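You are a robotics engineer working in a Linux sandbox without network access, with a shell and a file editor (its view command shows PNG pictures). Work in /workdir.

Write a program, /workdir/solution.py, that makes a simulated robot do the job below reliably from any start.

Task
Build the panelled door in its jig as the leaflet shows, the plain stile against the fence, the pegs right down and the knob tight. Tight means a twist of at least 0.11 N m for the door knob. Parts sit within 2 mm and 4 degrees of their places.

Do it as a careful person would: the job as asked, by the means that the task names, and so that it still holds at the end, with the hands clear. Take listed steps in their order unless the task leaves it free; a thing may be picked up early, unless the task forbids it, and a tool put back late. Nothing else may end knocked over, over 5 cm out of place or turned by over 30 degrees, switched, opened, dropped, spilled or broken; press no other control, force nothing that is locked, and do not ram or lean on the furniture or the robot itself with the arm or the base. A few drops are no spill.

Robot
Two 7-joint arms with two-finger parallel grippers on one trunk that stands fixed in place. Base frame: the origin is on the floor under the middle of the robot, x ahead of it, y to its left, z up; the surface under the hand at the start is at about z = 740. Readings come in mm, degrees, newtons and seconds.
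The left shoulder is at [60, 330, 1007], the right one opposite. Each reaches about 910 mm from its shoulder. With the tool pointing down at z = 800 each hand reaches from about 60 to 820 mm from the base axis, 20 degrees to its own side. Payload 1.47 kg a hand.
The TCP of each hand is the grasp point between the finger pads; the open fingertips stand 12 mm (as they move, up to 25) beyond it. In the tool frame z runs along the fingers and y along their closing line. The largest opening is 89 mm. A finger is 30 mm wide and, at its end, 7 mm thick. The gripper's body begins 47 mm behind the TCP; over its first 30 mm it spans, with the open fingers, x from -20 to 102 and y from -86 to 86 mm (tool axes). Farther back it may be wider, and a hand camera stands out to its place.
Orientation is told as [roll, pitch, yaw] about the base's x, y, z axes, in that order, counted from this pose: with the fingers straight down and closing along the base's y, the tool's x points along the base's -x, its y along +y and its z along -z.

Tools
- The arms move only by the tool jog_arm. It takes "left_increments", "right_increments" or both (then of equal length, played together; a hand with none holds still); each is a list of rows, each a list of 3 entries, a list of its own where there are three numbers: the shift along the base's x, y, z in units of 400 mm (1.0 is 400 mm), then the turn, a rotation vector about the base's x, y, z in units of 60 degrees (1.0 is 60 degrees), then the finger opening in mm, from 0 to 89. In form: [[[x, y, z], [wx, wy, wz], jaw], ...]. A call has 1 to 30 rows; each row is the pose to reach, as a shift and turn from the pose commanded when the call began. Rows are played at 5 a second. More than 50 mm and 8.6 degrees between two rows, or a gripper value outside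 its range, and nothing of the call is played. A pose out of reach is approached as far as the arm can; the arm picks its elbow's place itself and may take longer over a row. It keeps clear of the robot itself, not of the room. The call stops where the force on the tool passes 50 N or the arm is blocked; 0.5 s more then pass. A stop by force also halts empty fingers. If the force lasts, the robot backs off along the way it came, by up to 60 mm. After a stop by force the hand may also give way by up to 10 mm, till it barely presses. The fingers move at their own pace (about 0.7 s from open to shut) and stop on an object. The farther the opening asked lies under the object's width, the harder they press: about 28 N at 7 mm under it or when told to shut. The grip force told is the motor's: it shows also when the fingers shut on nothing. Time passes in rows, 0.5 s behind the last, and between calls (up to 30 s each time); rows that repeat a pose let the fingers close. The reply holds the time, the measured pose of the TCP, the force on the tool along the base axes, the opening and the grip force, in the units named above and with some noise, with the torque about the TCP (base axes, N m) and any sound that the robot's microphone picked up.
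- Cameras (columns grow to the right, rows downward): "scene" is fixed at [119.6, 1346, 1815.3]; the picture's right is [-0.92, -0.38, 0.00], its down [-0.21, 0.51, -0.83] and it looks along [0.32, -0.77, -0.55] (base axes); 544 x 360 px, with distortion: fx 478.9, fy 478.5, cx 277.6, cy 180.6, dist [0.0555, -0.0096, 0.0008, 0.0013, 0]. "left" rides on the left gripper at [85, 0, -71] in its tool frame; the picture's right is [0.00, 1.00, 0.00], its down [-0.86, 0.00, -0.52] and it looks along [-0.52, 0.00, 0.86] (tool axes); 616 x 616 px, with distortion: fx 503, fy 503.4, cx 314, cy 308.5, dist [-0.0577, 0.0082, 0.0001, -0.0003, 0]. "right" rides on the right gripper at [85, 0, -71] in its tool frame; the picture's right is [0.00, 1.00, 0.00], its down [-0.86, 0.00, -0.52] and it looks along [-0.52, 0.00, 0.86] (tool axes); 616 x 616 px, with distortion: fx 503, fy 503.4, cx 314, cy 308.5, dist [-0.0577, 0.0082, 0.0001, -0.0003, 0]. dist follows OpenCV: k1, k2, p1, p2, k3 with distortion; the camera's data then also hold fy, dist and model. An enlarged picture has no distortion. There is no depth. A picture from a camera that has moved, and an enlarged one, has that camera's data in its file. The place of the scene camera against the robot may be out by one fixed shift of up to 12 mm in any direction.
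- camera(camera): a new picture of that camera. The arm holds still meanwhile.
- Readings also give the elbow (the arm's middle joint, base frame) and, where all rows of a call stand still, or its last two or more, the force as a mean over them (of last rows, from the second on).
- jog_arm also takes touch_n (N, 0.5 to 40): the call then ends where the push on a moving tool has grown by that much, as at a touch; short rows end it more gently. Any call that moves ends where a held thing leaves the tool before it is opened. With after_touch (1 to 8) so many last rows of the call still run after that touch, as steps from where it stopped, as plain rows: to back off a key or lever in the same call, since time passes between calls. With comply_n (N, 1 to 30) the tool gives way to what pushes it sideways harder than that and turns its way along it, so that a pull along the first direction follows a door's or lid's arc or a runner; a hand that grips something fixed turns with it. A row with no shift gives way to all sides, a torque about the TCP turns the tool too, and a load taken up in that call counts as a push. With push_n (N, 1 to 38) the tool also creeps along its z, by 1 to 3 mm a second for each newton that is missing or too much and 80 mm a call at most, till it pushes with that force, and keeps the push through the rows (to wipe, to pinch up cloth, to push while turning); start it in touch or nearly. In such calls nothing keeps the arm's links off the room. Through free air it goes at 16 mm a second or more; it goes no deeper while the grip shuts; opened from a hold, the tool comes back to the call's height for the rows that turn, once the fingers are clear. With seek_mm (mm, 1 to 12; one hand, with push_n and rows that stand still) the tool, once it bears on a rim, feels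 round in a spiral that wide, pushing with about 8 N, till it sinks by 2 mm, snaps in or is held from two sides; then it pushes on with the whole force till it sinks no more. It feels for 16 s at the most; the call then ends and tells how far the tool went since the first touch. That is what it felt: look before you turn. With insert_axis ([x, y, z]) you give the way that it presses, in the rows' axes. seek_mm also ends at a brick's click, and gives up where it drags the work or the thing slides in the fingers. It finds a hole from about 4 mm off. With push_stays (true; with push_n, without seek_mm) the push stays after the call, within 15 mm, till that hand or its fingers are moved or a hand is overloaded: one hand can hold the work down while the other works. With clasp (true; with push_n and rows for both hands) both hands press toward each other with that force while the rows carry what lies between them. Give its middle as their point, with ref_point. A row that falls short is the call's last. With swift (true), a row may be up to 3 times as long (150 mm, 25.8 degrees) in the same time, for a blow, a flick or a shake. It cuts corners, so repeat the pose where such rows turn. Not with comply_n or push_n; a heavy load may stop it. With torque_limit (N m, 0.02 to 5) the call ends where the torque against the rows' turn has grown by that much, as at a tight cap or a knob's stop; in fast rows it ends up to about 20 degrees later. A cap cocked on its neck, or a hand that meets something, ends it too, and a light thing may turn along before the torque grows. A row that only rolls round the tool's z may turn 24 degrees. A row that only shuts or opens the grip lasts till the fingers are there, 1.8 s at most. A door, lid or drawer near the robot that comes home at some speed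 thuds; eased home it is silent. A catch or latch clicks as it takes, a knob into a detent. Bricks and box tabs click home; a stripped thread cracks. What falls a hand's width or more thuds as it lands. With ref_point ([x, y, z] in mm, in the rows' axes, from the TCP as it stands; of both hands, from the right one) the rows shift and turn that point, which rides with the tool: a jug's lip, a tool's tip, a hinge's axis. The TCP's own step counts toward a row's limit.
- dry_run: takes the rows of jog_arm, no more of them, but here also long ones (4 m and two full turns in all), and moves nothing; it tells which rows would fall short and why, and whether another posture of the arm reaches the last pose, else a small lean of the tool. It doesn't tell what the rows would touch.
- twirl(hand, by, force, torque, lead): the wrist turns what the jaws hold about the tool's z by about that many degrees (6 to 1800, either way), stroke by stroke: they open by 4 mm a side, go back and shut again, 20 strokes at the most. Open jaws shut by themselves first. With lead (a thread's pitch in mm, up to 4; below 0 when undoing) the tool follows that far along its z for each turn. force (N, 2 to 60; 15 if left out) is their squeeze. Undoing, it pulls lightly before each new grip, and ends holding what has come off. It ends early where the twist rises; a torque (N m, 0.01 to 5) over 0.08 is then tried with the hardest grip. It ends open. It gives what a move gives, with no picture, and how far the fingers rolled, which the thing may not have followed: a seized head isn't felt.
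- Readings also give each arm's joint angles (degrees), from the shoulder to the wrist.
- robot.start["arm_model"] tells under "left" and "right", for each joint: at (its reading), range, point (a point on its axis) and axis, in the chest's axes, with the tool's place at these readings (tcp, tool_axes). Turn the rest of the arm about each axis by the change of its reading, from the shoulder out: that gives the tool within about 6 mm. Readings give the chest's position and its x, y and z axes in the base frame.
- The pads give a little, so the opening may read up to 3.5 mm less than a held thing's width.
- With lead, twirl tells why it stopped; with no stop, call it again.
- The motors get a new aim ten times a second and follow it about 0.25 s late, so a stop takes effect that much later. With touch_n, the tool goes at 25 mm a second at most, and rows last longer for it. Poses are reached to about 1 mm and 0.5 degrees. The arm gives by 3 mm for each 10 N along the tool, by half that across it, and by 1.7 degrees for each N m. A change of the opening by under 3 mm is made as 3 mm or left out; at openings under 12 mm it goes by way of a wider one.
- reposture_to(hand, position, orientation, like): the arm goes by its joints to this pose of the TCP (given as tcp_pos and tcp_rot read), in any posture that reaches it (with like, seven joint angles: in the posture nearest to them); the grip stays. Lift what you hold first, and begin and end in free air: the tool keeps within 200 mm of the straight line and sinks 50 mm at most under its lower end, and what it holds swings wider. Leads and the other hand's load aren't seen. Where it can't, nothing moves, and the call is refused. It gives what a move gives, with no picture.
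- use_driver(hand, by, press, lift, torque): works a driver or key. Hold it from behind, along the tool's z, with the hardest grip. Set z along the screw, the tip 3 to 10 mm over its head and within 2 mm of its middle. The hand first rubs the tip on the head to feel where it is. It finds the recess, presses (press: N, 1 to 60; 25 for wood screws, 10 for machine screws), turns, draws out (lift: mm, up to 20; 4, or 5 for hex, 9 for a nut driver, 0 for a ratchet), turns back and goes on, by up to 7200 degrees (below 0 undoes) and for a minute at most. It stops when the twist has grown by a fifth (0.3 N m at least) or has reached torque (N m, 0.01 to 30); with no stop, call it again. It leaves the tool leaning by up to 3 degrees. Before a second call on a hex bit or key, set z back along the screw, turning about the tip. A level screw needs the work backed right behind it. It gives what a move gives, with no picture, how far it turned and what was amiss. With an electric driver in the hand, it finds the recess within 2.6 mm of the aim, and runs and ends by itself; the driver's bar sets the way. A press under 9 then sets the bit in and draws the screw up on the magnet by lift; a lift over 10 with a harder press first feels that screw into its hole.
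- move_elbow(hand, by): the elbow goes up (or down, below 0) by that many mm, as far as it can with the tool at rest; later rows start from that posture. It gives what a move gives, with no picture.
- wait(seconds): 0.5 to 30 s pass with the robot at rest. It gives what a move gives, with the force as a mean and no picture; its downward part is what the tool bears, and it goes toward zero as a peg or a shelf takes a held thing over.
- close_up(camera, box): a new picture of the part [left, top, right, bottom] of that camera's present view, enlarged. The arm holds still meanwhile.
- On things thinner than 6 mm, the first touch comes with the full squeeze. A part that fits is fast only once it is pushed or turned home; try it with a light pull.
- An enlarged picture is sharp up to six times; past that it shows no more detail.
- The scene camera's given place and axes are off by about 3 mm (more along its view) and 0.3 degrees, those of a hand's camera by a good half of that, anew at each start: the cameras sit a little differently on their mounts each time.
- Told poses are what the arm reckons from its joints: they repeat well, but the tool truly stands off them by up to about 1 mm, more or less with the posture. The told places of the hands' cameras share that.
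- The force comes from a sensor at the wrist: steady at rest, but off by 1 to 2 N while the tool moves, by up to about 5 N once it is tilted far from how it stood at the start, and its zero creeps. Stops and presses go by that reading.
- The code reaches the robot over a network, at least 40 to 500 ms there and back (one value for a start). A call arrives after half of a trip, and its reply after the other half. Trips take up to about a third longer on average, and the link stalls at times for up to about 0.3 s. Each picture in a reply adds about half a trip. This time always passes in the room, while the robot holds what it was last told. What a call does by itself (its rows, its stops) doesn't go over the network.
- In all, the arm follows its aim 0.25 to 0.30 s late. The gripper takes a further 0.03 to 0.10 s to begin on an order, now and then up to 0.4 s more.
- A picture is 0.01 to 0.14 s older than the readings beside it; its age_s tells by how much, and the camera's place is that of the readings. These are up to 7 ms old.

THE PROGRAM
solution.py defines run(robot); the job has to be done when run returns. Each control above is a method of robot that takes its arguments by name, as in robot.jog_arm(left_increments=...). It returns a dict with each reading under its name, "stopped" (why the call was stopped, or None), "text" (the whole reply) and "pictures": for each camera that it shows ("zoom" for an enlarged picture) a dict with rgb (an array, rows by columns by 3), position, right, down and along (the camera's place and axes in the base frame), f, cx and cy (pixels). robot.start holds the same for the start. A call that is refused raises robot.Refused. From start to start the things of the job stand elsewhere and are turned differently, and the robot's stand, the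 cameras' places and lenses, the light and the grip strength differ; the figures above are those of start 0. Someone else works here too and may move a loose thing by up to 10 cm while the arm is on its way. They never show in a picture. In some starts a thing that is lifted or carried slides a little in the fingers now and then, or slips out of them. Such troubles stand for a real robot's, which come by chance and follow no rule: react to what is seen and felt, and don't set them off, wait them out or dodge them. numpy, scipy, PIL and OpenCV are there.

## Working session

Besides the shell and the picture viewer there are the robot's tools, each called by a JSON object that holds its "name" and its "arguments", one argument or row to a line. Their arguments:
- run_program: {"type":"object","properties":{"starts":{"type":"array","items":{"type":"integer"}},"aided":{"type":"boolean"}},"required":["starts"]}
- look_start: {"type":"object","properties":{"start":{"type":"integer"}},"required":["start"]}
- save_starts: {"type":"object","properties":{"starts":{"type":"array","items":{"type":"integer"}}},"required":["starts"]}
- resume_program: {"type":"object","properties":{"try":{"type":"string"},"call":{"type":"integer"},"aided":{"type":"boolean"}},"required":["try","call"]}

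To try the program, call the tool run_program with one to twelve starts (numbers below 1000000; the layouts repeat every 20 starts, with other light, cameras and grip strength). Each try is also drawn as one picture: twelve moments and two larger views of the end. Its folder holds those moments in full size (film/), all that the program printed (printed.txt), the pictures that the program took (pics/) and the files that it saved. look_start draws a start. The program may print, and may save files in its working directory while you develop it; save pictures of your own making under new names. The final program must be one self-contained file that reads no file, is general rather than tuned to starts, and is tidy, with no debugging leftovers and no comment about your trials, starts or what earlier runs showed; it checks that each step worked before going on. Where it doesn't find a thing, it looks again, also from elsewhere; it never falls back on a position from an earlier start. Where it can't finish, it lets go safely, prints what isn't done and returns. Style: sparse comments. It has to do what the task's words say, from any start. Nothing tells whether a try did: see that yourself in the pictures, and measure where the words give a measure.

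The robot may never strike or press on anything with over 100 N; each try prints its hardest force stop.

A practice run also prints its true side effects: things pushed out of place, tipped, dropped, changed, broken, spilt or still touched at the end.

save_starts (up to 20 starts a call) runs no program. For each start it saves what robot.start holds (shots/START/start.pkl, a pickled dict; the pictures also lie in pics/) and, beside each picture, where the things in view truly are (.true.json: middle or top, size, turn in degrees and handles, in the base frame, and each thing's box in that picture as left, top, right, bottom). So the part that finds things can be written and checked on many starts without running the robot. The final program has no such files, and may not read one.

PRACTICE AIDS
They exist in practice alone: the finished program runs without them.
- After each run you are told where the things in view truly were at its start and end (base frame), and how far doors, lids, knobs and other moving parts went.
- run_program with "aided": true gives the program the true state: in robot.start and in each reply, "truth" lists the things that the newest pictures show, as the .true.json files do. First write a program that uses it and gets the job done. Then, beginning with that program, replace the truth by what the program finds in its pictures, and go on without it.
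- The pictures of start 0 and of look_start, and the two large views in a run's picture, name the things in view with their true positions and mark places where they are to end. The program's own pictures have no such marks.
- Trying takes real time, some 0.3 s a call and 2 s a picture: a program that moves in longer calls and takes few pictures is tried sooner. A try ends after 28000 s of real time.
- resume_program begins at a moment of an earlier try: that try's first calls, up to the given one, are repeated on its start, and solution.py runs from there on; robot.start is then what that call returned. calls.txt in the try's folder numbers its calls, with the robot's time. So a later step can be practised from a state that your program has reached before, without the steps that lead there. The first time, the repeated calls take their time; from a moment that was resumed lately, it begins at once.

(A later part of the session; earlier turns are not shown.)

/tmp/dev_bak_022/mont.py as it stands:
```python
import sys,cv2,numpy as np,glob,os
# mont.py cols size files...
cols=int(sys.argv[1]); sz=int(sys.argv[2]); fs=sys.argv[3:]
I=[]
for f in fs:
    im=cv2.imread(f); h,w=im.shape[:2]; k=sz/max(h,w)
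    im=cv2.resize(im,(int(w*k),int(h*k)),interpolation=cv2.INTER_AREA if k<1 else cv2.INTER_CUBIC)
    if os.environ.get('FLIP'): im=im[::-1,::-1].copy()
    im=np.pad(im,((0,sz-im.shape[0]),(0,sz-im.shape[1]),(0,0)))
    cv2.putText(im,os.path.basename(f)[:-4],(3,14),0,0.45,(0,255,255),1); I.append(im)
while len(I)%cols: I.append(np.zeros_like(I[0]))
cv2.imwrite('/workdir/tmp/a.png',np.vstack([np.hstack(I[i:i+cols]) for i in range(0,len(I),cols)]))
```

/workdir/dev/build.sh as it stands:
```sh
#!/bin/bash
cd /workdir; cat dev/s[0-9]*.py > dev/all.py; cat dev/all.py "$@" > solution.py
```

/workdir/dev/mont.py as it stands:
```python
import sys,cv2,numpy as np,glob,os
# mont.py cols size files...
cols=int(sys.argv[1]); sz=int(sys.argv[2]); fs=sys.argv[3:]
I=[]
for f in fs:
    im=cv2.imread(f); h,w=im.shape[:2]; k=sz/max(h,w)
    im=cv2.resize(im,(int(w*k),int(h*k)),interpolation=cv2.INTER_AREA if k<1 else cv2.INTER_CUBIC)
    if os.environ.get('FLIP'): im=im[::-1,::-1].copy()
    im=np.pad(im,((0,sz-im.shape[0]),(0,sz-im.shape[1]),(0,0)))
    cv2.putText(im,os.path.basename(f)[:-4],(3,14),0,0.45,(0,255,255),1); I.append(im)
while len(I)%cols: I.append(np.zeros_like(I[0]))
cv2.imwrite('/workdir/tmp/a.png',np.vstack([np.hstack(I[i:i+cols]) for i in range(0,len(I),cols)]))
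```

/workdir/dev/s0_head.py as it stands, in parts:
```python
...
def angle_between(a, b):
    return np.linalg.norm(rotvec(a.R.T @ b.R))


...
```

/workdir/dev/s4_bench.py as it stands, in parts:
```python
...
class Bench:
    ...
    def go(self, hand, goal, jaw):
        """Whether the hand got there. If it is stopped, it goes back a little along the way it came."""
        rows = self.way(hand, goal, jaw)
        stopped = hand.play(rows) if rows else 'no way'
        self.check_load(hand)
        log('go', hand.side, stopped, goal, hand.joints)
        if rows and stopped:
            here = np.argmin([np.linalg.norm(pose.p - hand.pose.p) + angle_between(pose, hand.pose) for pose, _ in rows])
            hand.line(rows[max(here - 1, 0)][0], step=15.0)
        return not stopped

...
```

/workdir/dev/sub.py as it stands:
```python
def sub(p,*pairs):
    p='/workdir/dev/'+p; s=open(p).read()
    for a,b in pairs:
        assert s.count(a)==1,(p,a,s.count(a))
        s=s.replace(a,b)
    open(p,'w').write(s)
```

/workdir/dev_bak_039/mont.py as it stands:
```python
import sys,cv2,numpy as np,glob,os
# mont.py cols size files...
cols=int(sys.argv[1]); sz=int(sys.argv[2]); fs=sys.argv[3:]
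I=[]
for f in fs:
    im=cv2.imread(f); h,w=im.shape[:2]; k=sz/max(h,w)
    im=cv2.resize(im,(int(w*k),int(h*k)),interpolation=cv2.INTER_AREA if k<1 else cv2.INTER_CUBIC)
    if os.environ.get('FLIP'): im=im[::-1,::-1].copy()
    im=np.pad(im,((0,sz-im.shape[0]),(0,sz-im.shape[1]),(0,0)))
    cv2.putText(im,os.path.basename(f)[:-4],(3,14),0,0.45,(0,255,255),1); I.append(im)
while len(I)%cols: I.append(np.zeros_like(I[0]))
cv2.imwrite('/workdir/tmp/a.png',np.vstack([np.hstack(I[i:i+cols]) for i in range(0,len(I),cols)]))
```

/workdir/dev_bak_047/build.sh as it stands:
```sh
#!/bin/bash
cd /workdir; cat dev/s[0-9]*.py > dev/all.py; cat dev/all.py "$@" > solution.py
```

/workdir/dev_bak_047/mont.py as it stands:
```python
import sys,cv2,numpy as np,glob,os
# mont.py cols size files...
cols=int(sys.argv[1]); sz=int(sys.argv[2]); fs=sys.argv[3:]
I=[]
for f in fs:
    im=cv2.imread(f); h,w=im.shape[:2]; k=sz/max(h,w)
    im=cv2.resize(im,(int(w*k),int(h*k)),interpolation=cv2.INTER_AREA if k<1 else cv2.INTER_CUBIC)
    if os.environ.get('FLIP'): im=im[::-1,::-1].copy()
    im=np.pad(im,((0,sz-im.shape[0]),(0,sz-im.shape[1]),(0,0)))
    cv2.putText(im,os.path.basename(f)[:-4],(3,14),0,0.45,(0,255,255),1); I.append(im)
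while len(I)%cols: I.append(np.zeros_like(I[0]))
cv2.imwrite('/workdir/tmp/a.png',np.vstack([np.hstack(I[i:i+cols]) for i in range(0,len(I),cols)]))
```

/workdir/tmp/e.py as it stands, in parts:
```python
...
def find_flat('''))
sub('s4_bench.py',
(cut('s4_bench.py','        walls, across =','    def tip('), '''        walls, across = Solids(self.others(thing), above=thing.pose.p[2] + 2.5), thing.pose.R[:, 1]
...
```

```bash
cd /workdir/dev; python - <<'E'
from sub import sub
sub('s4_bench.py',("""            here = np.argmin([np.linalg.norm(pose.p - hand.pose.p) + angle_between(pose, hand.pose) for pose, _ in rows])
""","""            here = np.argmin([np.linalg.norm(row.p - hand.pose.p) + angle_between(row, hand.pose) for row, _ in rows])
"""))
E
cd ..; cat > tmp/x.py <<'E'


LOGFILE = open('log.txt', 'w', buffering=1)
def log(*a):
    _print(*a, file=LOGFILE)
import builtins
_print = builtins.print
def print(*a):
    _print(*a); log(*a)
np.set_printoptions(suppress=True, precision=1)
E
cat dev/digest.sh; dev/build.sh tmp/x.py
```

```text
#!/bin/bash
for d in /workdir/runs/$1_start${3:-*}; do echo "== $(basename $d)"; grep -v "^   built\|^  twirl 360\|^HOME\|^ *$\|^go [a-z]* None" $d/printed.txt | awk '
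/^found/ { if (!started) next }
/^take/ { started=1; if (match($0,/fit [0-9.]+/)) { f=substr($0,RSTART+4,4)+0; n=$NF+0; if (f<0.7 || (n>7 && $2!="peg") || n>12 || $0 !~ /^take[^|]*\|[^,]*, tilt 0.0/) print; } next }
/^set/ { if ($0 !~ /stopped/) print; next }
/^lane|^slid/ { next }
/^reposture/ { r++; next }
/^pushed/ { if ($2=="rail" || $(NF-4)+0>2) print; next }
/^over/ { f=$NF+0; if (f<0.45) print; next }
/^  feel \[0. 0. 0.\]/ { z=$NF+0; if ($(NF)=="]") z=$(NF-1)+0; if (z>7) print; next }
/^  pressed/ { if ($2>0.9 || $2<-0.9) print; next }
/^  stud/ { if ($NF<0.5) print; next }
/^  twirl.*torque asked/ { next }
{ print }
END { print "repostures", r+0 }' | cut -c1-${2:-150}; done
```

{"name": "run_program", "arguments": {
  "starts": [154,155,156,157,158,159,160,161,162,163,164,165]
}}

```text
start 154: the program ran to its end; ended at 829 s after 319 calls; force stops 0; side effects: none; picture: runs/049_start154/film.png
truly, at the start (base frame, mm): plain stile middle [551.0, 320.0, 749.0], turned 0.0 degrees; knob stile middle [535.0, -118.0, 755.0], turned 4.0 degrees; muntin middle [556.0, -405.0, 749.0], turned -39.0 degrees; door rail middle [562.0, 396.0, 749.0], turned 98.0 degrees; door panel middle [587.0, 540.0, 748.0], turned 143.0 degrees; door rail middle [535.0, -185.0, 749.0], turned -90.0 degrees; door panel middle [540.0, -266.0, 748.0], turned 0.0 degrees; walnut peg middle [343.0, 592.0, 760.0], turned -166.0 degrees; walnut peg middle [380.0, 470.0, 764.0], turned -90.0 degrees; walnut peg middle [380.0, 430.0, 764.0], turned -90.0 degrees; walnut peg middle [380.0, 390.0, 764.0], turned -90.0 degrees; door knob middle [340.0, -276.0, 754.0], turned 7.0 degrees; leaflet middle [824.0, 159.0, 873.0], turned -81.0 degrees
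truly, at the end (base frame, mm): plain stile middle [585.0, 100.0, 761.0], turned -90.0 degrees; knob stile middle [426.0, 100.0, 767.0], turned 90.0 degrees; muntin middle [506.0, 101.0, 761.0], turned 90.0 degrees; door rail middle [505.0, 210.0, 761.0], turned 90.0 degrees; door panel middle [545.0, 100.0, 760.0], turned 90.0 degrees; door rail middle [505.0, -10.0, 761.0], turned -90.0 degrees; door panel middle [467.0, 101.0, 760.0], turned 90.0 degrees; walnut peg middle [430.0, -8.0, 772.0], turned 102.0 degrees; walnut peg middle [580.0, -9.0, 772.0], turned -146.0 degrees; walnut peg middle [580.0, 209.0, 772.0], turned -122.0 degrees; walnut peg middle [430.0, 210.0, 772.0], turned -124.0 degrees; door knob middle [424.0, 100.0, 784.0], turned 37.0 degrees; leaflet middle [824.0, 159.0, 873.0], turned -81.0 degrees
The door is built.

start 155: the program ran to its end; ended at 1062 s after 438 calls; force stops 0; side effects: none; picture: runs/049_start155/film.png
truly, at the start (base frame, mm): plain stile middle [649.0, 302.0, 749.0], turned 5.0 degrees; knob stile middle [606.0, -112.0, 755.0], turned -2.0 degrees; muntin middle [783.0, -384.0, 749.0], turned -156.0 degrees; door rail middle [769.0, 377.0, 749.0], turned 94.0 degrees; door panel middle [762.0, 482.0, 748.0], turned -4.0 degrees; door rail middle [685.0, -185.0, 749.0], turned -90.0 degrees; door panel middle [710.0, -252.0, 748.0], turned -1.0 degrees; walnut peg middle [530.0, 510.0, 764.0], turned -90.0 degrees; walnut peg middle [530.0, 470.0, 764.0], turned -90.0 degrees; walnut peg middle [530.0, 430.0, 764.0], turned -90.0 degrees; walnut peg middle [530.0, 390.0, 764.0], turned -90.0 degrees; door knob middle [551.0, -206.0, 754.0], turned 151.0 degrees
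truly, at the end (base frame, mm): plain stile middle [735.0, 100.0, 761.0], turned -90.0 degrees; knob stile middle [576.0, 100.0, 767.0], turned 90.0 degrees; muntin middle [656.0, 100.0, 761.0], turned -90.0 degrees; door rail middle [655.0, 210.0, 761.0], turned 90.0 degrees; door panel middle [617.0, 100.0, 760.0], turned -90.0 degrees; door rail middle [655.0, -10.0, 761.0], turned -90.0 degrees; door panel middle [694.0, 99.0, 760.0], turned 90.0 degrees; walnut peg middle [730.0, 209.0, 772.0], turned -123.0 degrees; walnut peg middle [580.0, -9.0, 772.0], turned -124.0 degrees; walnut peg middle [580.0, 209.0, 772.0], turned -124.0 degrees; walnut peg middle [730.0, -10.0, 772.0], turned -78.0 degrees; door knob middle [574.0, 100.0, 784.0], turned -158.0 degrees; leaflet middle [988.0, 86.0, 873.0], turned -89.0 degrees
Trying again: the rail is no longer between the fingers.
Trying again: the rail is no longer between the fingers.
Trying again: the rail was in the way of the fingers.
Trying again: the panel is no longer between the fingers.
Trying again: the peg is no longer between the fingers.
Trying again: the peg is no longer between the fingers.
Trying again: the peg is no longer between the fingers.
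Trying again: the knob is no longer between the fingers.
The door is built.

start 156: the program ran to its end; ended at 780 s after 300 calls; force stops 0; side effects: none; picture: runs/049_start156/film.png
truly, at the start (base frame, mm): plain stile middle [478.0, 206.0, 749.0], turned 2.0 degrees; knob stile middle [544.0, -197.0, 755.0], turned 0.0 degrees; muntin middle [579.0, -489.0, 749.0], turned 138.0 degrees; door rail middle [522.0, 288.0, 749.0], turned 98.0 degrees; door panel middle [530.0, 396.0, 748.0], turned -13.0 degrees; door rail middle [544.0, -263.0, 749.0], turned -86.0 degrees; door panel middle [531.0, -362.0, 748.0], turned 4.0 degrees; walnut peg middle [380.0, 410.0, 764.0], turned -90.0 degrees; walnut peg middle [380.0, 370.0, 764.0], turned -90.0 degrees; walnut peg middle [380.0, 330.0, 764.0], turned -90.0 degrees; walnut peg middle [380.0, 290.0, 764.0], turned -90.0 degrees; door knob middle [334.0, -219.0, 754.0], turned -114.0 degrees; leaflet middle [774.0, 135.0, 873.0], turned -84.0 degrees
truly, at the end (base frame, mm): plain stile middle [585.0, 0.0, 761.0], turned -90.0 degrees; knob stile middle [425.0, 0.0, 767.0], turned 90.0 degrees; muntin middle [505.0, 0.0, 761.0], turned -90.0 degrees; door rail middle [505.0, 110.0, 761.0], turned 90.0 degrees; door panel middle [544.0, 0.0, 760.0], turned -90.0 degrees; door rail middle [505.0, -110.0, 761.0], turned -90.0 degrees; door panel middle [466.0, 0.0, 760.0], turned 90.0 degrees; walnut peg middle [430.0, -109.0, 772.0], turned -146.0 degrees; walnut peg middle [580.0, 109.0, 772.0], turned -124.0 degrees; walnut peg middle [430.0, 109.0, 772.0], turned -124.0 degrees; walnut peg middle [580.0, -109.0, 772.0], turned -124.0 degrees; door knob middle [423.0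, 0.0, 784.0], turned -81.0 degrees; leaflet middle [774.0, 135.0, 873.0], turned -84.0 degrees
The door is built.

start 157: the program ran to its end; ended at 860 s after 345 calls; force stops 0; side effects: none; picture: runs/049_start157/film.png
truly, at the start (base frame, mm): plain stile middle [643.0, 214.0, 749.0], turned -180.0 degrees; knob stile middle [690.0, -213.0, 755.0], turned 2.0 degrees; muntin middle [692.0, -497.0, 749.0], turned -154.0 degrees; door rail middle [476.0, 447.0, 749.0], turned -169.0 degrees; door panel middle [793.0, 340.0, 748.0], turned 169.0 degrees; door rail middle [592.0, -283.0, 749.0], turned -82.0 degrees; door panel middle [703.0, -369.0, 748.0], turned 4.0 degrees; walnut peg middle [702.0, 486.0, 760.0], turned 153.0 degrees; walnut peg middle [530.0, 370.0, 764.0], turned -90.0 degrees; walnut peg middle [530.0, 330.0, 764.0], turned -90.0 degrees; walnut peg middle [530.0, 290.0, 764.0], turned -90.0 degrees; door knob middle [544.0, -358.0, 754.0], turned -8.0 degrees
truly, at the end (base frame, mm): plain stile middle [735.0, 1.0, 761.0], turned -90.0 degrees; knob stile middle [575.0, 1.0, 767.0], turned 90.0 degrees; muntin middle [655.0, 1.0, 761.0], turned -90.0 degrees; door rail middle [655.0, 111.0, 761.0], turned 90.0 degrees; door panel middle [694.0, 0.0, 760.0], turned 90.0 degrees; door rail middle [655.0, -109.0, 761.0], turned -90.0 degrees; door panel middle [616.0, 1.0, 760.0], turned 90.0 degrees; walnut peg middle [730.0, 110.0, 772.0], turned 124.0 degrees; walnut peg middle [580.0, 110.0, 772.0], turned -124.0 degrees; walnut peg middle [580.0, -108.0, 772.0], turned -124.0 degrees; walnut peg middle [730.0, -109.0, 772.0], turned -124.0 degrees; door knob middle [573.0, 1.0, 784.0],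 turned 22.0 degrees; leaflet middle [957.0, 10.0, 873.0], turned -87.0 degrees
Trying again: the rail is no longer between the fingers.
Trying again: the panel is no longer between the fingers.
Trying again: the panel is no longer between the fingers.
Trying again: the panel has been drawn aside.
The door is built.

start 158: the program ran to its end; ended at 746 s after 281 calls; force stops 0; side effects: none; picture: runs/049_start158/film.png
truly, at the start (base frame, mm): plain stile middle [638.0, 206.0, 749.0], turned -8.0 degrees; knob stile middle [593.0, -197.0, 755.0], turned 4.0 degrees; muntin middle [686.0, -489.0, 749.0], turned -142.0 degrees; door rail middle [650.0, 319.0, 749.0], turned 93.0 degrees; door panel middle [642.0, 404.0, 748.0], turned -6.0 degrees; door rail middle [611.0, -269.0, 749.0], turned -86.0 degrees; door panel middle [657.0, -354.0, 748.0], turned 0.0 degrees; walnut peg middle [453.0, 455.0, 760.0], turned 136.0 degrees; walnut peg middle [480.0, 370.0, 764.0], turned -90.0 degrees; walnut peg middle [480.0, 330.0, 764.0], turned -90.0 degrees; walnut peg middle [480.0, 290.0, 764.0], turned -90.0 degrees; door knob middle [461.0, -331.0, 754.0], turned 151.0 degrees
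truly, at the end (base frame, mm): plain stile middle [685.0, 0.0, 761.0], turned -90.0 degrees; knob stile middle [525.0, 0.0, 767.0], turned 90.0 degrees; muntin middle [605.0, 0.0, 761.0], turned -90.0 degrees; door rail middle [605.0, 110.0, 761.0], turned 90.0 degrees; door panel middle [643.0, 0.0, 760.0], turned -90.0 degrees; door rail middle [605.0, -110.0, 761.0], turned -90.0 degrees; door panel middle [566.0, 0.0, 760.0], turned 90.0 degrees; walnut peg middle [530.0, -109.0, 772.0], turned 79.0 degrees; walnut peg middle [680.0, 109.0, 772.0], turned -123.0 degrees; walnut peg middle [530.0, 109.0, 772.0], turned -124.0 degrees; walnut peg middle [680.0, -109.0, 772.0], turned -123.0 degrees; door knob middle [523.0, 0.0, 784.0], turned -178.0 degrees; leaflet middle [895.0, 48.0, 873.0], turned -92.0 degrees
The door is built.

start 159: the program ran to its end; ended at 1007 s after 371 calls; force stops 0; side effects: none; picture: runs/049_start159/film.png
truly, at the start (base frame, mm): plain stile middle [604.0, 254.0, 749.0], turned -8.0 degrees; knob stile middle [595.0, -156.0, 755.0], turned -2.0 degrees; muntin middle [560.0, -467.0, 749.0], turned 5.0 degrees; door rail middle [620.0, 335.0, 749.0], turned 90.0 degrees; door panel middle [671.0, 456.0, 748.0], turned 160.0 degrees; door rail middle [589.0, -231.0, 749.0], turned 83.0 degrees; door panel middle [573.0, -328.0, 748.0], turned -4.0 degrees; walnut peg middle [449.0, 519.0, 760.0], turned -62.0 degrees; walnut peg middle [485.0, 456.0, 745.0], turned 38.0 degrees; walnut peg middle [430.0, 380.0, 764.0], turned -90.0 degrees; walnut peg middle [367.0, 264.0, 760.0], turned 23.0 degrees; door knob middle [412.0, -160.0, 754.0], turned -160.0 degrees
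truly, at the end (base frame, mm): plain stile middle [635.0, 49.0, 761.0], turned -90.0 degrees; knob stile middle [476.0, 49.0, 767.0], turned 90.0 degrees; muntin middle [555.0, 49.0, 761.0], turned 90.0 degrees; door rail middle [555.0, 159.0, 761.0], turned 90.0 degrees; door panel middle [594.0, 49.0, 760.0], turned 90.0 degrees; door rail middle [555.0, -61.0, 761.0], turned -90.0 degrees; door panel middle [516.0, 49.0, 760.0], turned 90.0 degrees; walnut peg middle [480.0, -60.0, 772.0], turned -101.0 degrees; walnut peg middle [480.0, 158.0, 772.0], turned 33.0 degrees; walnut peg middle [630.0, 158.0, 772.0], turned -122.0 degrees; walnut peg middle [630.0, -60.0, 772.0], turned -11.0 degrees; door knob middle [474.0, 49.0, 784.0], turned -135.0 degrees; leaflet middle [867.0, -43.0, 873.0], turned -87.0 degrees
Trying again: the rail is no longer between the fingers.
Trying again: the rail is no longer between the fingers.
Trying again: the knob is no longer between the fingers.
The door is built.

start 160: the program ran to its end; ended at 853 s after 338 calls; force stops 0; side effects: none; picture: runs/049_start160/film.png
truly, at the start (base frame, mm): plain stile middle [640.0, 216.0, 749.0], turned -7.0 degrees; knob stile middle [631.0, -198.0, 755.0], turned 2.0 degrees; muntin middle [703.0, -523.0, 749.0], turned -157.0 degrees; door rail middle [685.0, 285.0, 749.0], turned 90.0 degrees; door panel middle [749.0, 373.0, 748.0], turned 8.0 degrees; door rail middle [710.0, -272.0, 749.0], turned -81.0 degrees; door panel middle [813.0, -363.0, 748.0], turned -179.0 degrees; walnut peg middle [620.0, 382.0, 760.0], turned 33.0 degrees; walnut peg middle [530.0, 370.0, 764.0], turned -90.0 degrees; walnut peg middle [530.0, 330.0,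 764.0], turned -90.0 degrees; walnut peg middle [530.0, 290.0, 764.0], turned -90.0 degrees; door knob middle [493.0, -260.0, 754.0], turned 19.0 degrees
truly, at the end (base frame, mm): plain stile middle [735.0, 0.0, 761.0], turned -90.0 degrees; knob stile middle [575.0, 0.0, 767.0], turned 90.0 degrees; muntin middle [655.0, 1.0, 761.0], turned -90.0 degrees; door rail middle [655.0, 110.0, 761.0], turned 90.0 degrees; door panel middle [694.0, 0.0, 760.0], turned -90.0 degrees; door rail middle [655.0, -110.0, 761.0], turned -90.0 degrees; door panel middle [616.0, 1.0, 760.0], turned -90.0 degrees; walnut peg middle [580.0, 109.0, 772.0], turned 10.0 degrees; walnut peg middle [730.0, 109.0, 772.0], turned -125.0 degrees; walnut peg middle [580.0, -109.0, 772.0], turned -124.0 degrees; walnut peg middle [730.0, -109.0, 772.0], turned -124.0 degrees; door knob middle [573.0, 0.0, 784.0], turned 49.0 degrees; leaflet middle [940.0, 93.0, 873.0], turned -98.0 degrees
Trying again: the plain stile was in the way of the fingers.
The door is built.

start 161: the program ran to its end; ended at 1025 s after 378 calls; force stops 0; side effects: none; picture: runs/049_start161/film.png
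truly, at the start (base frame, mm): plain stile middle [441.0, 111.0, 749.0], turned -179.0 degrees; knob stile middle [508.0, -320.0, 755.0], turned -8.0 degrees; muntin middle [513.0, -574.0, 749.0], turned -6.0 degrees; door rail middle [568.0, 183.0, 749.0], turned -99.0 degrees; door panel middle [565.0, 282.0, 748.0], turned 1.0 degrees; door rail middle [333.0, -197.0, 749.0], turned 180.0 degrees; door panel middle [442.0, -454.0, 748.0], turned -10.0 degrees; walnut peg middle [372.0, 383.0, 760.0], turned -36.0 degrees; walnut peg middle [380.0, 270.0, 764.0], turned -90.0 degrees; walnut peg middle [380.0, 230.0, 764.0], turned -90.0 degrees; walnut peg middle [380.0, 190.0, 764.0], turned -90.0 degrees; door knob middle [320.0, -369.0, 754.0], turned 135.0 degrees; leaflet middle [776.0, -180.0, 873.0], turned -95.0 degrees
truly, at the end (base frame, mm): plain stile middle [585.0, -100.0, 761.0], turned -90.0 degrees; knob stile middle [425.0, -100.0, 767.0], turned 90.0 degrees; muntin middle [505.0, -100.0, 761.0], turned 90.0 degrees; door rail middle [505.0, 10.0, 761.0], turned 90.0 degrees; door panel middle [544.0, -100.0, 760.0], turned -90.0 degrees; door rail middle [505.0, -210.0, 761.0], turned -90.0 degrees; door panel middle [467.0, -100.0, 760.0], turned 90.0 degrees; walnut peg middle [430.0, -209.0, 772.0], turned -123.0 degrees; walnut peg middle [430.0, 9.0, 772.0], turned -124.0 degrees; walnut peg middle [580.0, -209.0, 772.0], turned 124.0 degrees; walnut peg middle [580.0, 9.0, 772.0], turned -123.0 degrees; door knob middle [423.0, -100.0, 784.0], turned 167.0 degrees; leaflet middle [776.0, -180.0, 873.0], turned -95.0 degrees
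Trying again: the peg is no longer between the fingers.
The right arm keeps its posture: it found no way there; nothing moved
The right arm keeps its posture: it found no way there; nothing moved
Trying again: the right arm cannot get there.
The door is built.

start 162: the program ran to its end; ended at 752 s after 301 calls; force stops 0; side effects: none; picture: runs/049_start162/film.png
truly, at the start (base frame, mm): plain stile middle [620.0, 257.0, 749.0], turned -179.0 degrees; knob stile middle [578.0, -153.0, 755.0], turned -6.0 degrees; muntin middle [659.0, -420.0, 749.0], turned 179.0 degrees; door rail middle [613.0, 352.0, 749.0], turned 81.0 degrees; door panel middle [687.0, 480.0, 748.0], turned 166.0 degrees; door rail middle [654.0, -234.0, 749.0], turned -92.0 degrees; door panel middle [640.0, -316.0, 748.0], turned 0.0 degrees; walnut peg middle [556.0, 537.0, 760.0], turned -125.0 degrees; walnut peg middle [480.0, 420.0, 764.0], turned -90.0 degrees; walnut peg middle [480.0, 380.0, 764.0], turned -90.0 degrees; walnut peg middle [480.0, 340.0, 764.0], turned -90.0 degrees; door knob middle [490.0, -267.0, 754.0], turned 59.0 degrees
truly, at the end (base frame, mm): plain stile middle [685.0, 49.0, 761.0], turned -90.0 degrees; knob stile middle [525.0, 50.0, 767.0], turned 90.0 degrees; muntin middle [605.0, 50.0, 761.0], turned -90.0 degrees; door rail middle [605.0, 160.0, 761.0], turned 90.0 degrees; door panel middle [644.0, 50.0, 760.0], turned 90.0 degrees; door rail middle [605.0, -60.0, 761.0], turned -90.0 degrees; door panel middle [566.0, 50.0, 760.0], turned 90.0 degrees; walnut peg middle [530.0, -59.0, 772.0], turned 169.0 degrees; walnut peg middle [680.0, 158.0, 772.0], turned -123.0 degrees; walnut peg middle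 [530.0, 159.0, 772.0], turned -124.0 degrees; walnut peg middle [680.0, -60.0, 772.0], turned -124.0 degrees; door knob middle [523.0, 50.0, 784.0], turned 89.0 degrees; leaflet middle [896.0, -49.0, 873.0], turned -101.0 degrees
Trying again: the plain stile is no longer between the fingers.
The door is built.

start 163: the program ran to its end; ended at 916 s after 337 calls; force stops 0; side effects: none; picture: runs/049_start163/film.png
truly, at the start (base frame, mm): plain stile middle [390.0, 200.0, 749.0], turned 179.0 degrees; knob stile middle [433.0, -242.0, 755.0], turned -3.0 degrees; muntin middle [473.0, -437.0, 749.0], turned 174.0 degrees; door rail middle [558.0, 302.0, 749.0], turned -103.0 degrees; door panel middle [505.0, 413.0, 748.0], turned 10.0 degrees; door rail middle [483.0, -540.0, 749.0], turned 104.0 degrees; door panel middle [485.0, -341.0, 748.0], turned 176.0 degrees; walnut peg middle [269.0, 364.0, 760.0], turned -128.0 degrees; walnut peg middle [359.0, 381.0, 760.0], turned -47.0 degrees; walnut peg middle [381.0, 277.0, 760.0], turned 4.0 degrees; door knob middle [339.0, -350.0, 754.0], turned 38.0 degrees; leaflet middle [734.0, -134.0, 873.0], turned -83.0 degrees
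truly, at the end (base frame, mm): plain stile middle [535.0, 0.0, 761.0], turned -90.0 degrees; knob stile middle [375.0, 0.0, 767.0], turned 90.0 degrees; muntin middle [455.0, 0.0, 761.0], turned -90.0 degrees; door rail middle [455.0, -110.0, 761.0], turned -90.0 degrees; door panel middle [493.0, 1.0, 760.0], turned -90.0 degrees; door rail middle [455.0, 110.0, 761.0], turned 90.0 degrees; door panel middle [416.0, 0.0, 760.0], turned -90.0 degrees; walnut peg middle [380.0, -108.0, 772.0], turned 169.0 degrees; walnut peg middle [380.0, 109.0, 772.0], turned -101.0 degrees; walnut peg middle [530.0, 109.0, 772.0], turned -123.0 degrees; walnut peg middle [530.0, -108.0, 772.0], turned -11.0 degrees; door knob middle [373.0, 0.0, 784.0], turned 98.0 degrees; leaflet middle [734.0, -134.0, 873.0], turned -83.0 degrees
Trying again: the rail is not where it was.
Trying again: the peg is no longer between the fingers.
The door is built.

start 164: the program ran to its end; ended at 888 s after 351 calls; force stops 0; side effects: none; picture: runs/049_start164/film.png
truly, at the start (base frame, mm): plain stile middle [489.0, 157.0, 749.0], turned 7.0 degrees; knob stile middle [508.0, -267.0, 755.0], turned 174.0 degrees; muntin middle [481.0, -535.0, 749.0], turned -10.0 degrees; door rail middle [543.0, 230.0, 749.0], turned 88.0 degrees; door panel middle [631.0, 339.0, 748.0], turned 20.0 degrees; door rail middle [535.0, -335.0, 749.0], turned -90.0 degrees; door panel middle [538.0, -425.0, 748.0], turned -11.0 degrees; walnut peg middle [452.0, 422.0, 760.0], turned -39.0 degrees; walnut peg middle [380.0, 320.0, 764.0], turned -90.0 degrees; walnut peg middle [380.0, 280.0, 764.0], turned -90.0 degrees; walnut peg middle [380.0, 240.0, 764.0],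 turned -90.0 degrees; door knob middle [375.0, -364.0, 754.0], turned -57.0 degrees
truly, at the end (base frame, mm): plain stile middle [585.0, -50.0, 761.0], turned -90.0 degrees; knob stile middle [425.0, -49.0, 767.0], turned 90.0 degrees; muntin middle [505.0, -49.0, 761.0], turned 90.0 degrees; door rail middle [505.0, 61.0, 761.0], turned 90.0 degrees; door panel middle [466.0, -49.0, 760.0], turned -90.0 degrees; door rail middle [505.0, -159.0, 761.0], turned -90.0 degrees; door panel middle [544.0, -50.0, 760.0], turned 90.0 degrees; walnut peg middle [430.0, -158.0, 772.0], turned -101.0 degrees; walnut peg middle [580.0, 59.0, 772.0], turned -124.0 degrees; walnut peg middle [430.0, 60.0, 772.0], turned -124.0 degrees; walnut peg middle [580.0, -159.0, 772.0], turned -124.0 degrees; door knob middle [423.0, -49.0, 784.0], turned -24.0 degrees; leaflet middle [820.0, -40.0, 873.0], turned -98.0 degrees
Trying again: the knob stile is not where it was.
The door is built.

start 165: the program ran to its end; ended at 938 s after 349 calls; force stops 0; side effects: none; picture: runs/049_start165/film.png
truly, at the start (base frame, mm): plain stile middle [545.0, 264.0, 749.0], turned -1.0 degrees; knob stile middle [437.0, -171.0, 755.0], turned -177.0 degrees; muntin middle [601.0, -394.0, 749.0], turned -3.0 degrees; door rail middle [526.0, 343.0, 749.0], turned 93.0 degrees; door panel middle [581.0, 443.0, 748.0], turned 16.0 degrees; door rail middle [515.0, -234.0, 749.0], turned -92.0 degrees; door panel middle [522.0, -316.0, 748.0], turned 2.0 degrees; walnut peg middle [428.0, 556.0, 760.0], turned -162.0 degrees; walnut peg middle [380.0, 420.0, 764.0], turned -90.0 degrees; walnut peg middle [380.0, 380.0, 764.0], turned -90.0 degrees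; walnut peg middle [380.0, 340.0, 764.0], turned -90.0 degrees; door knob middle [319.0, -318.0, 754.0], turned 156.0 degrees; leaflet middle [818.0, 2.0, 873.0], turned -82.0 degrees
truly, at the end (base frame, mm): plain stile middle [585.0, 49.0, 761.0], turned -90.0 degrees; knob stile middle [425.0, 49.0, 767.0], turned 90.0 degrees; muntin middle [505.0, 49.0, 761.0], turned 90.0 degrees; door rail middle [505.0, 159.0, 761.0], turned 90.0 degrees; door panel middle [466.0, 49.0, 760.0], turned -90.0 degrees; door rail middle [505.0, -61.0, 761.0], turned -90.0 degrees; door panel middle [543.0, 49.0, 760.0], turned 90.0 degrees; walnut peg middle [430.0, 158.0, 772.0], turned 146.0 degrees; walnut peg middle [580.0, -60.0, 772.0], turned -147.0 degrees; walnut peg middle [580.0, 158.0, 772.0], turned -124.0 degrees; walnut peg middle [430.0, -60.0, 772.0], turned -146.0 degrees; door knob middle [423.0, 49.0, 784.0], turned -171.0 degrees; leaflet middle [818.0, 2.0, 873.0], turned -82.0 degrees
The door is built.
```

```bash
cd /workdir; ls runs/049_start161; echo; grep -n -B9 -A10 "keeps its posture" runs/049_start161/log.txt | cut -c1-210 | head -40
```

```text
calls.txt
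film
film.png
log.txt
pics
printed.txt
solution.py

184-   built rail [ 0.8 -0.1  0.1] 0.98
185-   built rail [-0.3 -0.2 -0.1] 1.00
186-   built knob stile [ 0.4 -0.6 -0. ] 1.00
187-pass on peg (508.9, -52.9, 775.0 | yaw 109.9, tilt 90.0)
188-go right None (498.6, -24.5, 856.2 | yaw -70.1, tilt 35.0) [4.9, 48.4, 59.8, 91.8, -63.9, 96.3, -31.7]
189-take peg (508.9, -52.9, 775.0 | yaw 109.9, tilt 90.0) right fit 0.91 [-0.8  1.2  0. ] (-26.2, -0.0, 30.2 | yaw -180.0, tilt 55.0) 22 4.7
190-go right None (520.2, -313.4, 781.6 | yaw -150.1, tilt 55.0) [-51.0, 40.8, 28.2, 151.6, -42.4, -46.6, -23.3]
191-set peg [0.3 0.7 0.6] [-0.2  0.7  0.3]
192-go right None (400.0, -480.0, 1040.0 | yaw -150.0, tilt 0.0) [1.3, 9.4, -29.2, 94.8, -175.2, -76.6, 121.2]
193:The right arm keeps its posture: it found no way there; nothing moved
194-reposture right [1.3, 9.4, -29.2, 94.8, -175.2, -76.6, 121.2]
195-SHORT right [-33.4 -43.1  44.5] [-0.1 -0.  24.5] [44.7, 75.3, -97.2, 98.5, -105.6, -94.6, 175.3] 
196-go right fell short (541.7, -300.5, 845.0 | yaw 104.9, tilt 0.0) [44.7, 75.3, -97.2, 98.5, -105.6, -94.6, 175.3]
197-go right None (400.0, -480.0, 1040.0 | yaw -150.0, tilt 0.0) [37.7, 30.0, -88.1, 96.5, -150.0, -83.3, 96.0]
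198:The right arm keeps its posture: it found no way there; nothing moved
199-reposture right [37.7, 30.0, -88.1, 96.5, -150.0, -83.3, 96.0]
200-SHORT right [-33.  -41.8  43.5] [-0.  -0.4 24.3] [45.0, 75.5, -97.2, 98.8, -105.2, -94.5, 175.4] , 1.0]]
201-go right fell short (541.7, -300.5, 845.0 | yaw 104.9, tilt 0.0) [45.0, 75.5, -97.2, 98.8, -105.2, -94.5, 175.4]
202-Trying again: the right arm cannot get there.
203-go right None (400.0, -480.0, 1040.0 | yaw -150.0, tilt 0.0) [36.9, 29.9, -87.7, 96.3, -149.8, -83.5, 95.8]
204-reposture right [-127.9, 45.6, 125.9, 123.1, -35.3, 88.2, -20.5]
205-go right None (537.9, -126.6, 999.1 | yaw -30.0, tilt 26.2) [-34.5, 58.5, 88.5, 78.3, -33.0, 101.0, -101.7]
206-   built plain stile [0.3 0.3 0. ] 0.94
207-   built rail [ 1.2 -0.1  0.1] 0.97
208-   built rail [-0.4 -0.2  0. ] 1.00
```

```bash
cd /workdir; for s in 160 155; do echo == $s; grep -v "^refit\|^   built" runs/049_start$s/log.txt | grep -B5 -A6 "in the way" | cut -c1-170; done
```

```text
== 160
found peg (529.9, 290.6, 744.0 | yaw 0.0, tilt 0.0) 0.89
go right None (400.0, -480.0, 1040.0 | yaw -150.0, tilt 0.0) [-127.9, 45.8, 125.9, 123.2, -35.3, 88.2, -20.8]
go left None (608.2, 220.5, 821.9 | yaw 173.3, tilt 0.0) [-32.5, 39.9, 52.0, 103.5, -37.7, 56.0, 29.0]
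take plain stile (639.9, 216.8, 740.0 | yaw -6.7, tilt 0.0) left fit 1.00 [ 0.3 -1.1  0. ] (-32.0, 0.0, 26.9 | yaw 180.0, tilt 0.0) 48 1.7
came down (608.7, 219.7, 781.2 | yaw 173.1, tilt 0.2) (608.4, 219.5, 766.9 | yaw 173.3, tilt 0.0)
Trying again: the plain stile was in the way of the fingers.
go left None (586.8, 215.7, 1132.6 | yaw 180.0, tilt 26.2) [-57.8, -18.8, 62.4, 106.8, 16.0, 56.5, 1.3]
go left None (400.0, 480.0, 1040.0 | yaw 150.0, tilt 0.0) [-52.6, -23.2, 24.0, 125.6, 9.5, 76.0, -62.5]
reposture left [-128.4, 45.0, 126.0, 123.0, -34.8, 87.9, -21.3]
go left None (560.6, 169.8, 1125.1 | yaw 30.0, tilt 4.2) [-35.3, 39.8, 88.3, 69.8, -36.9, 105.5, -108.7]
found plain stile (719.6, 218.4, 740.0 | yaw -6.1, tilt 0.0) 0.99
go left None (634.4, -1.4, 1004.4 | yaw 180.0, tilt 16.2) [-0.4, 35.0, 48.0, 77.5, -38.8, 67.9, 51.2]
== 155
go right None (400.0, -480.0, 1040.0 | yaw -150.0, tilt 0.0) [-42.0, -21.7, 15.2, 125.7, 5.8, 75.4, -59.3]
reposture right [-127.7, 45.8, 126.0, 123.1, -35.6, 88.5, -20.5]
go left None (626.4, -10.4, 833.5 | yaw 179.9, tilt 0.0) [-121.0, -55.4, 133.7, 71.0, 39.3, 69.0, 11.9]
take rail (626.4, -10.4, 752.0 | yaw 179.9, tilt 0.0) left fit 0.96 [-1.  -0.3 -0. ] (0.0, 0.0, 26.5 | yaw -0.0, tilt 0.0) 52 0.1
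came down (625.6, -11.3, 791.7 | yaw 179.7, tilt 0.5) (625.3, -10.7, 778.5 | yaw 179.8, tilt 0.0)
Trying again: the rail was in the way of the fingers.
go left None (400.0, 480.0, 1040.0 | yaw 150.0, tilt 0.0) [-126.4, 46.8, 125.2, 122.6, -36.2, 89.4, -19.8]
go left None (571.9, -10.7, 1132.6 | yaw 180.0, tilt 26.2) [-106.8, -13.9, 139.8, 84.5, -6.6, 63.5, 37.6]
go left None (400.0, 480.0, 1040.0 | yaw 150.0, tilt 0.0) [-125.9, 47.4, 125.4, 122.7, -36.9, 89.7, -18.9]
go right None (533.5, -10.7, 1125.1 | yaw -0.0, tilt 4.2) [1.5, 44.4, 75.2, 48.2, -42.6, 112.7, -127.2]
gone knob stile (607.0, -110.5, 740.0 | yaw -1.5, tilt 0.0) 0.00
found knob stile (551.3, 41.8, 752.0 | yaw -1.6, tilt 0.0) 0.99
```

```bash
cd /workdir; grep -n -i "reposture" runs/049_start161/calls.txt | tail -8 | cut -c1-230; grep -v "^refit\|^   built\|^go \|^reposture" runs/049_start155/log.txt | sed -n 14,48p | cut -c1-150
```

```text
3:3 10.2 s reposture_to
8:8 23.5 s reposture_to
99:99 260.4 s reposture_to
273:273 650.8 s reposture_to
364:364 993.1 s reposture_to
373:373 1017.0 s reposture_to
take plain stile (653.6, 300.5, 740.0 | yaw 5.2, tilt 0.0) left fit 0.96 [-6.3  1.   0. ] (16.0, 0.0, 26.9 | yaw 180.0, tilt 0.0) 48 0.9
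set plain stile [ 0.6 -0.1 -0.3] [ 0.2 -0.1  0.3]
lane plain stile [-45.   -1.6  -0.1] 0.0
take plain stile (689.6, 99.0, 752.0 | yaw -90.1, tilt 0.0) left fit 1.00 [0.6 0.7 0. ] (-16.0, 0.0, 26.9 | yaw 180.0, tilt 0.0) 48 0.4
slid plain stile -56.1 [-0.1 -0.3  1.7]
pushed plain stile left -0.1 [-2.5 -0.2 -0.1]
HOME plain stile [ 0.1 -0.6 -0.1]
take rail (768.2, 378.1, 740.0 | yaw 4.3, tilt 0.0) left fit 0.98 [ 0.5 -1.5  0. ] (-32.0, 0.0, 26.5 | yaw 180.0, tilt 0.0) 52 0.9
set rail [-0.2 -0.  -0.2] [ 0.1 -0.4  0.4]
lane rail [-33.    0.6  -0.5] 110.0
take rail (621.5, 210.3, 752.0 | yaw -0.6, tilt 0.0) left fit 0.97 [1. 0. 0.] (0.0, 0.0, 26.5 | yaw 180.0, tilt 0.0) 52 0.1
slid rail -96.9 [-9.   1.   4.6]
HOME rail [ 1.1 -0.3  0. ]
take rail (685.3, -184.1, 740.0 | yaw 180.0, tilt 0.0) right fit 0.92 [-0.2 -0.6 -0. ] (0.0, 0.0, 30.5 | yaw -0.0, tilt 0.0) 52 2.6
Trying again: the rail is no longer between the fingers.
found rail (684.2, -182.8, 740.0 | yaw 179.7, tilt 0.0) 0.86
take rail (684.2, -182.8, 740.0 | yaw 179.7, tilt 0.0) right fit 0.92 [-1.1 -1.   0. ] (-16.0, 0.0, 26.5 | yaw -0.0, tilt 0.0) 46 2.0
Trying again: the rail is no longer between the fingers.
found rail (688.8, -159.6, 740.0 | yaw -169.5, tilt 0.0) 0.66
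take rail (688.8, -159.6, 740.0 | yaw -169.5, tilt 0.0) right fit 0.77 [-2.9 -0.9  0. ] (32.0, 0.0, 34.5 | yaw -0.0, tilt 0.0) 46 6.3
set rail [ 0.1  0.1 -0.2] [0.4 0.3 0.1]
lane rail [-29.7  -1.   -0.1] -110.0
take rail (626.4, -10.4, 752.0 | yaw 179.9, tilt 0.0) left fit 0.96 [-1.  -0.3 -0. ] (0.0, 0.0, 26.5 | yaw -0.0, tilt 0.0) 52 0.1
came down (625.6, -11.3, 791.7 | yaw 179.7, tilt 0.5) (625.3, -10.7, 778.5 | yaw 179.8, tilt 0.0)
Trying again: the rail was in the way of the fingers.
gone knob stile (607.0, -110.5, 740.0 | yaw -1.5, tilt 0.0) 0.00
found knob stile (551.3, 41.8, 752.0 | yaw -1.6, tilt 0.0) 0.99
found rail (623.5, -10.2, 752.0 | yaw 179.7, tilt 0.0) 0.90
pass on knob stile (551.0, 42.7, 752.0 | yaw -1.6, tilt 0.0)
take knob stile (551.0, 42.7, 752.0 | yaw -1.6, tilt 0.0) right fit 1.00 [ 0.2 -0.4  0. ] (-32.0, 0.0, 26.9 | yaw 180.0, tilt 0.0) 48 0.7
set knob stile [ 0.7  0.8 -0.3] [ 0.3 -0.1  0.3]
lane rail [-29.6  -0.7  -0.1] -110.0
take rail (625.6, -10.0, 752.0 | yaw 180.0, tilt 0.0) left fit 0.94 [-0.1 -0.9  0. ] (0.0, 0.0, 26.5 | yaw -0.0, tilt 0.0) 52 0.1
slid rail -97.9 [-8.8  2.   5.2]
HOME rail [-0.  -0.5  0. ]
```

```bash
cd /workdir; ls runs/049_start155/pics/*.png | sed -n 16,30p | xargs -n1 basename | tr '\n' ' '; sed -n 268,275p runs/049_start161/calls.txt | cut -c1-100; python dev/mont.py 4 380 $(ls runs/049_start155/pics/*.png | sed -n 19,26p)
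```

```text
085_right.png 093_right.png 095_right.png 098_right.png 100_right.png 108_right.png 110_right.png 113_right.png 115_right.png 124_right.png 129_left.png 136_left.png 140_right.png 144_right.png 146_right.png 268 635.2 s jog_arm
269 638.8 s jog_arm
270 639.8 s jog_arm
271 640.7 s jog_arm
272 644.0 s jog_arm
273 650.8 s reposture_to
274 655.1 s jog_arm
275 655.4 s camera
```

View /workdir/tmp/a.png

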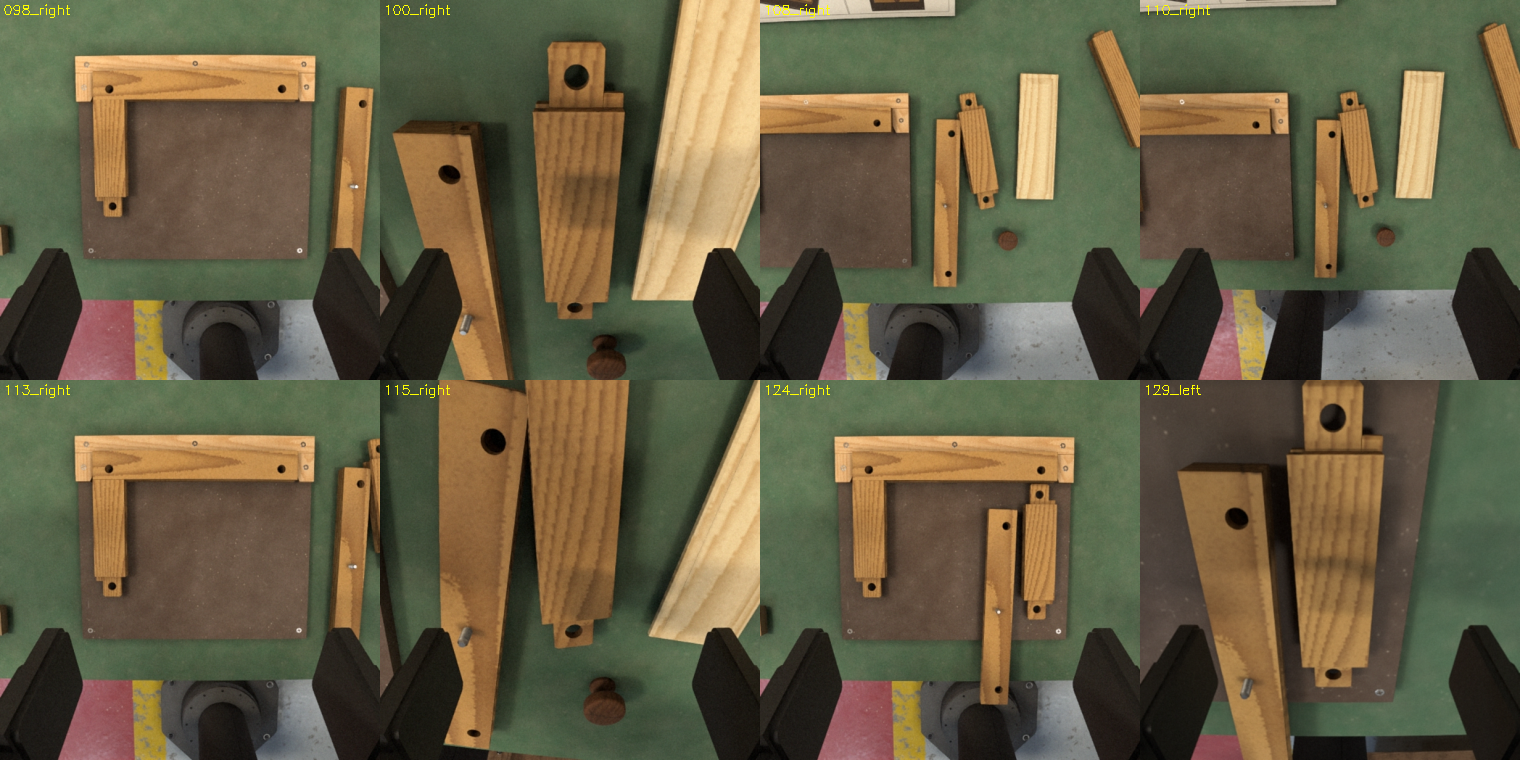

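```bash
cd /workdir; sed -n 252,268p runs/049_start161/calls.txt | tr '\n' ';'; cat > solution.py <<'E'
import numpy as np
def run(robot):
    s=robot.start
    print(s['right_tcp_pos'],s['right_tcp_rot'],s['right_joint angles'])
    std=[-120,50,120,120,-40,90,-21]
    tries=[([400,-480,1040],-150,std)]*3+[([400,-480,1040],y,std) for y in (-110,170)]
    tries+=[(p,-150,std) for p in ([400,-480,1120],[480,-420,1080],[400,-560,1040],[340,-480,1040])]
    tries+=[([400,-480,1040],-150,[0,-20,0,125,0,75,-50])]
    for p,y,like in tries:
        try:
            r=robot.reposture_to(hand='right',position=p,orientation=[0,0,y],like=like)
            print('ok',p,y,like,r['right_joint angles'],r['t']); break
        except robot.Refused as why:
            print('no',p,y,like[:2])
E
```

```text
252 588.4 s jog_arm;253 588.7 s camera;254 592.7 s jog_arm;255 593.0 s camera;256 605.7 s jog_arm;257 606.0 s camera;258 607.6 s jog_arm;259 610.5 s jog_arm;260 611.7 s jog_arm;261 616.6 s jog_arm;262 618.0 s jog_arm;263 620.2 s jog_arm;264 621.5 s jog_arm;265 625.9 s jog_arm;266 630.1 s jog_arm;267 632.3 s jog_arm;268 635.2 s jog_arm;
```

{"name": "resume_program", "arguments": {
  "try": "049_start161",
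  "call": 265
}}

```text
start 161: the program ran to its end; ended at 633 s after 2 calls; force stops 0; side effects: none; picture: runs/050_start161/film.png
truly, at the start (base frame, mm): plain stile middle [441.0, 111.0, 749.0], turned -179.0 degrees; knob stile middle [508.0, -320.0, 755.0], turned -8.0 degrees; muntin middle [513.0, -574.0, 749.0], turned -6.0 degrees; door rail middle [568.0, 183.0, 749.0], turned -99.0 degrees; door panel middle [565.0, 282.0, 748.0], turned 1.0 degrees; door rail middle [333.0, -197.0, 749.0], turned 180.0 degrees; door panel middle [442.0, -454.0, 748.0], turned -10.0 degrees; walnut peg middle [372.0, 383.0, 760.0], turned -36.0 degrees; walnut peg middle [380.0, 270.0, 764.0], turned -90.0 degrees; walnut peg middle [380.0, 230.0, 764.0], turned -90.0 degrees; walnut peg middle [380.0, 190.0, 764.0], turned -90.0 degrees; door knob middle [320.0, -369.0, 754.0], turned 135.0 degrees; leaflet middle [776.0, -180.0, 873.0], turned -95.0 degrees
truly, at the end (base frame, mm): plain stile middle [585.0, -100.0, 761.0], turned -90.0 degrees; knob stile middle [425.0, -101.0, 767.0], turned 90.0 degrees; muntin middle [506.0, -101.0, 761.0], turned 90.0 degrees; door rail middle [505.0, 10.0, 761.0], turned 90.0 degrees; door panel middle [545.0, -100.0, 760.0], turned -90.0 degrees; door panel middle [466.0, -101.0, 760.0], turned 90.0 degrees; walnut peg middle [372.0, 383.0, 760.0], turned -36.0 degrees; walnut peg middle [380.0, 270.0, 764.0], turned -90.0 degrees; walnut peg middle [542.0, -300.0, 760.0], turned 135.0 degrees; walnut peg middle [380.0, 190.0, 764.0], turned -90.0 degrees; door knob middle [320.0, -369.0, 754.0], turned 135.0 degrees
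[399.9, -480.3, 1039.8] [0.3, 0.4, -149.9] [1.3, 9.4, -29.2, 94.8, -175.2, -76.6, 121.2]
no [400, -480, 1040] -150 [-120, 50]
ok [400, -480, 1040] -150 [-120, 50, 120, 120, -40, 90, -21] [-122.0, 51.6, 124.7, 122.4, -40.2, 92.6, -15.9] 632.4
```

{"name": "resume_program", "arguments": {
  "try": "049_start161",
  "call": 268
}}

```text
start 161: the program ran to its end; ended at 642 s after 1 calls; force stops 0; side effects: none; picture: runs/051_start161/film.png
truly, at the start (base frame, mm): plain stile middle [441.0, 111.0, 749.0], turned -179.0 degrees; knob stile middle [508.0, -320.0, 755.0], turned -8.0 degrees; muntin middle [513.0, -574.0, 749.0], turned -6.0 degrees; door rail middle [568.0, 183.0, 749.0], turned -99.0 degrees; door panel middle [565.0, 282.0, 748.0], turned 1.0 degrees; door rail middle [333.0, -197.0, 749.0], turned 180.0 degrees; door panel middle [442.0, -454.0, 748.0], turned -10.0 degrees; walnut peg middle [372.0, 383.0, 760.0], turned -36.0 degrees; walnut peg middle [380.0, 270.0, 764.0], turned -90.0 degrees; walnut peg middle [380.0, 230.0, 764.0], turned -90.0 degrees; walnut peg middle [380.0, 190.0, 764.0], turned -90.0 degrees; door knob middle [320.0, -369.0, 754.0], turned 135.0 degrees; leaflet middle [776.0, -180.0, 873.0], turned -95.0 degrees
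truly, at the end (base frame, mm): plain stile middle [585.0, -100.0, 761.0], turned -90.0 degrees; knob stile middle [425.0, -101.0, 767.0], turned 90.0 degrees; muntin middle [506.0, -101.0, 761.0], turned 90.0 degrees; door rail middle [505.0, 10.0, 761.0], turned 90.0 degrees; door panel middle [545.0, -100.0, 760.0], turned -90.0 degrees; door panel middle [466.0, -101.0, 760.0], turned 90.0 degrees; walnut peg middle [372.0, 383.0, 760.0], turned -36.0 degrees; walnut peg middle [380.0, 270.0, 764.0], turned -90.0 degrees; door knob middle [320.0, -369.0, 754.0], turned 135.0 degrees
[400.3, -480.2, 1039.9] [-0.1, -0.1, -150.2] [37.1, 30.1, -87.9, 96.4, -149.8, -83.5, 95.9]
ok [400, -480, 1040] -150 [-120, 50, 120, 120, -40, 90, -21] [-122.4, 51.3, 124.9, 122.5, -39.9, 92.2, -16.1] 642.1
```

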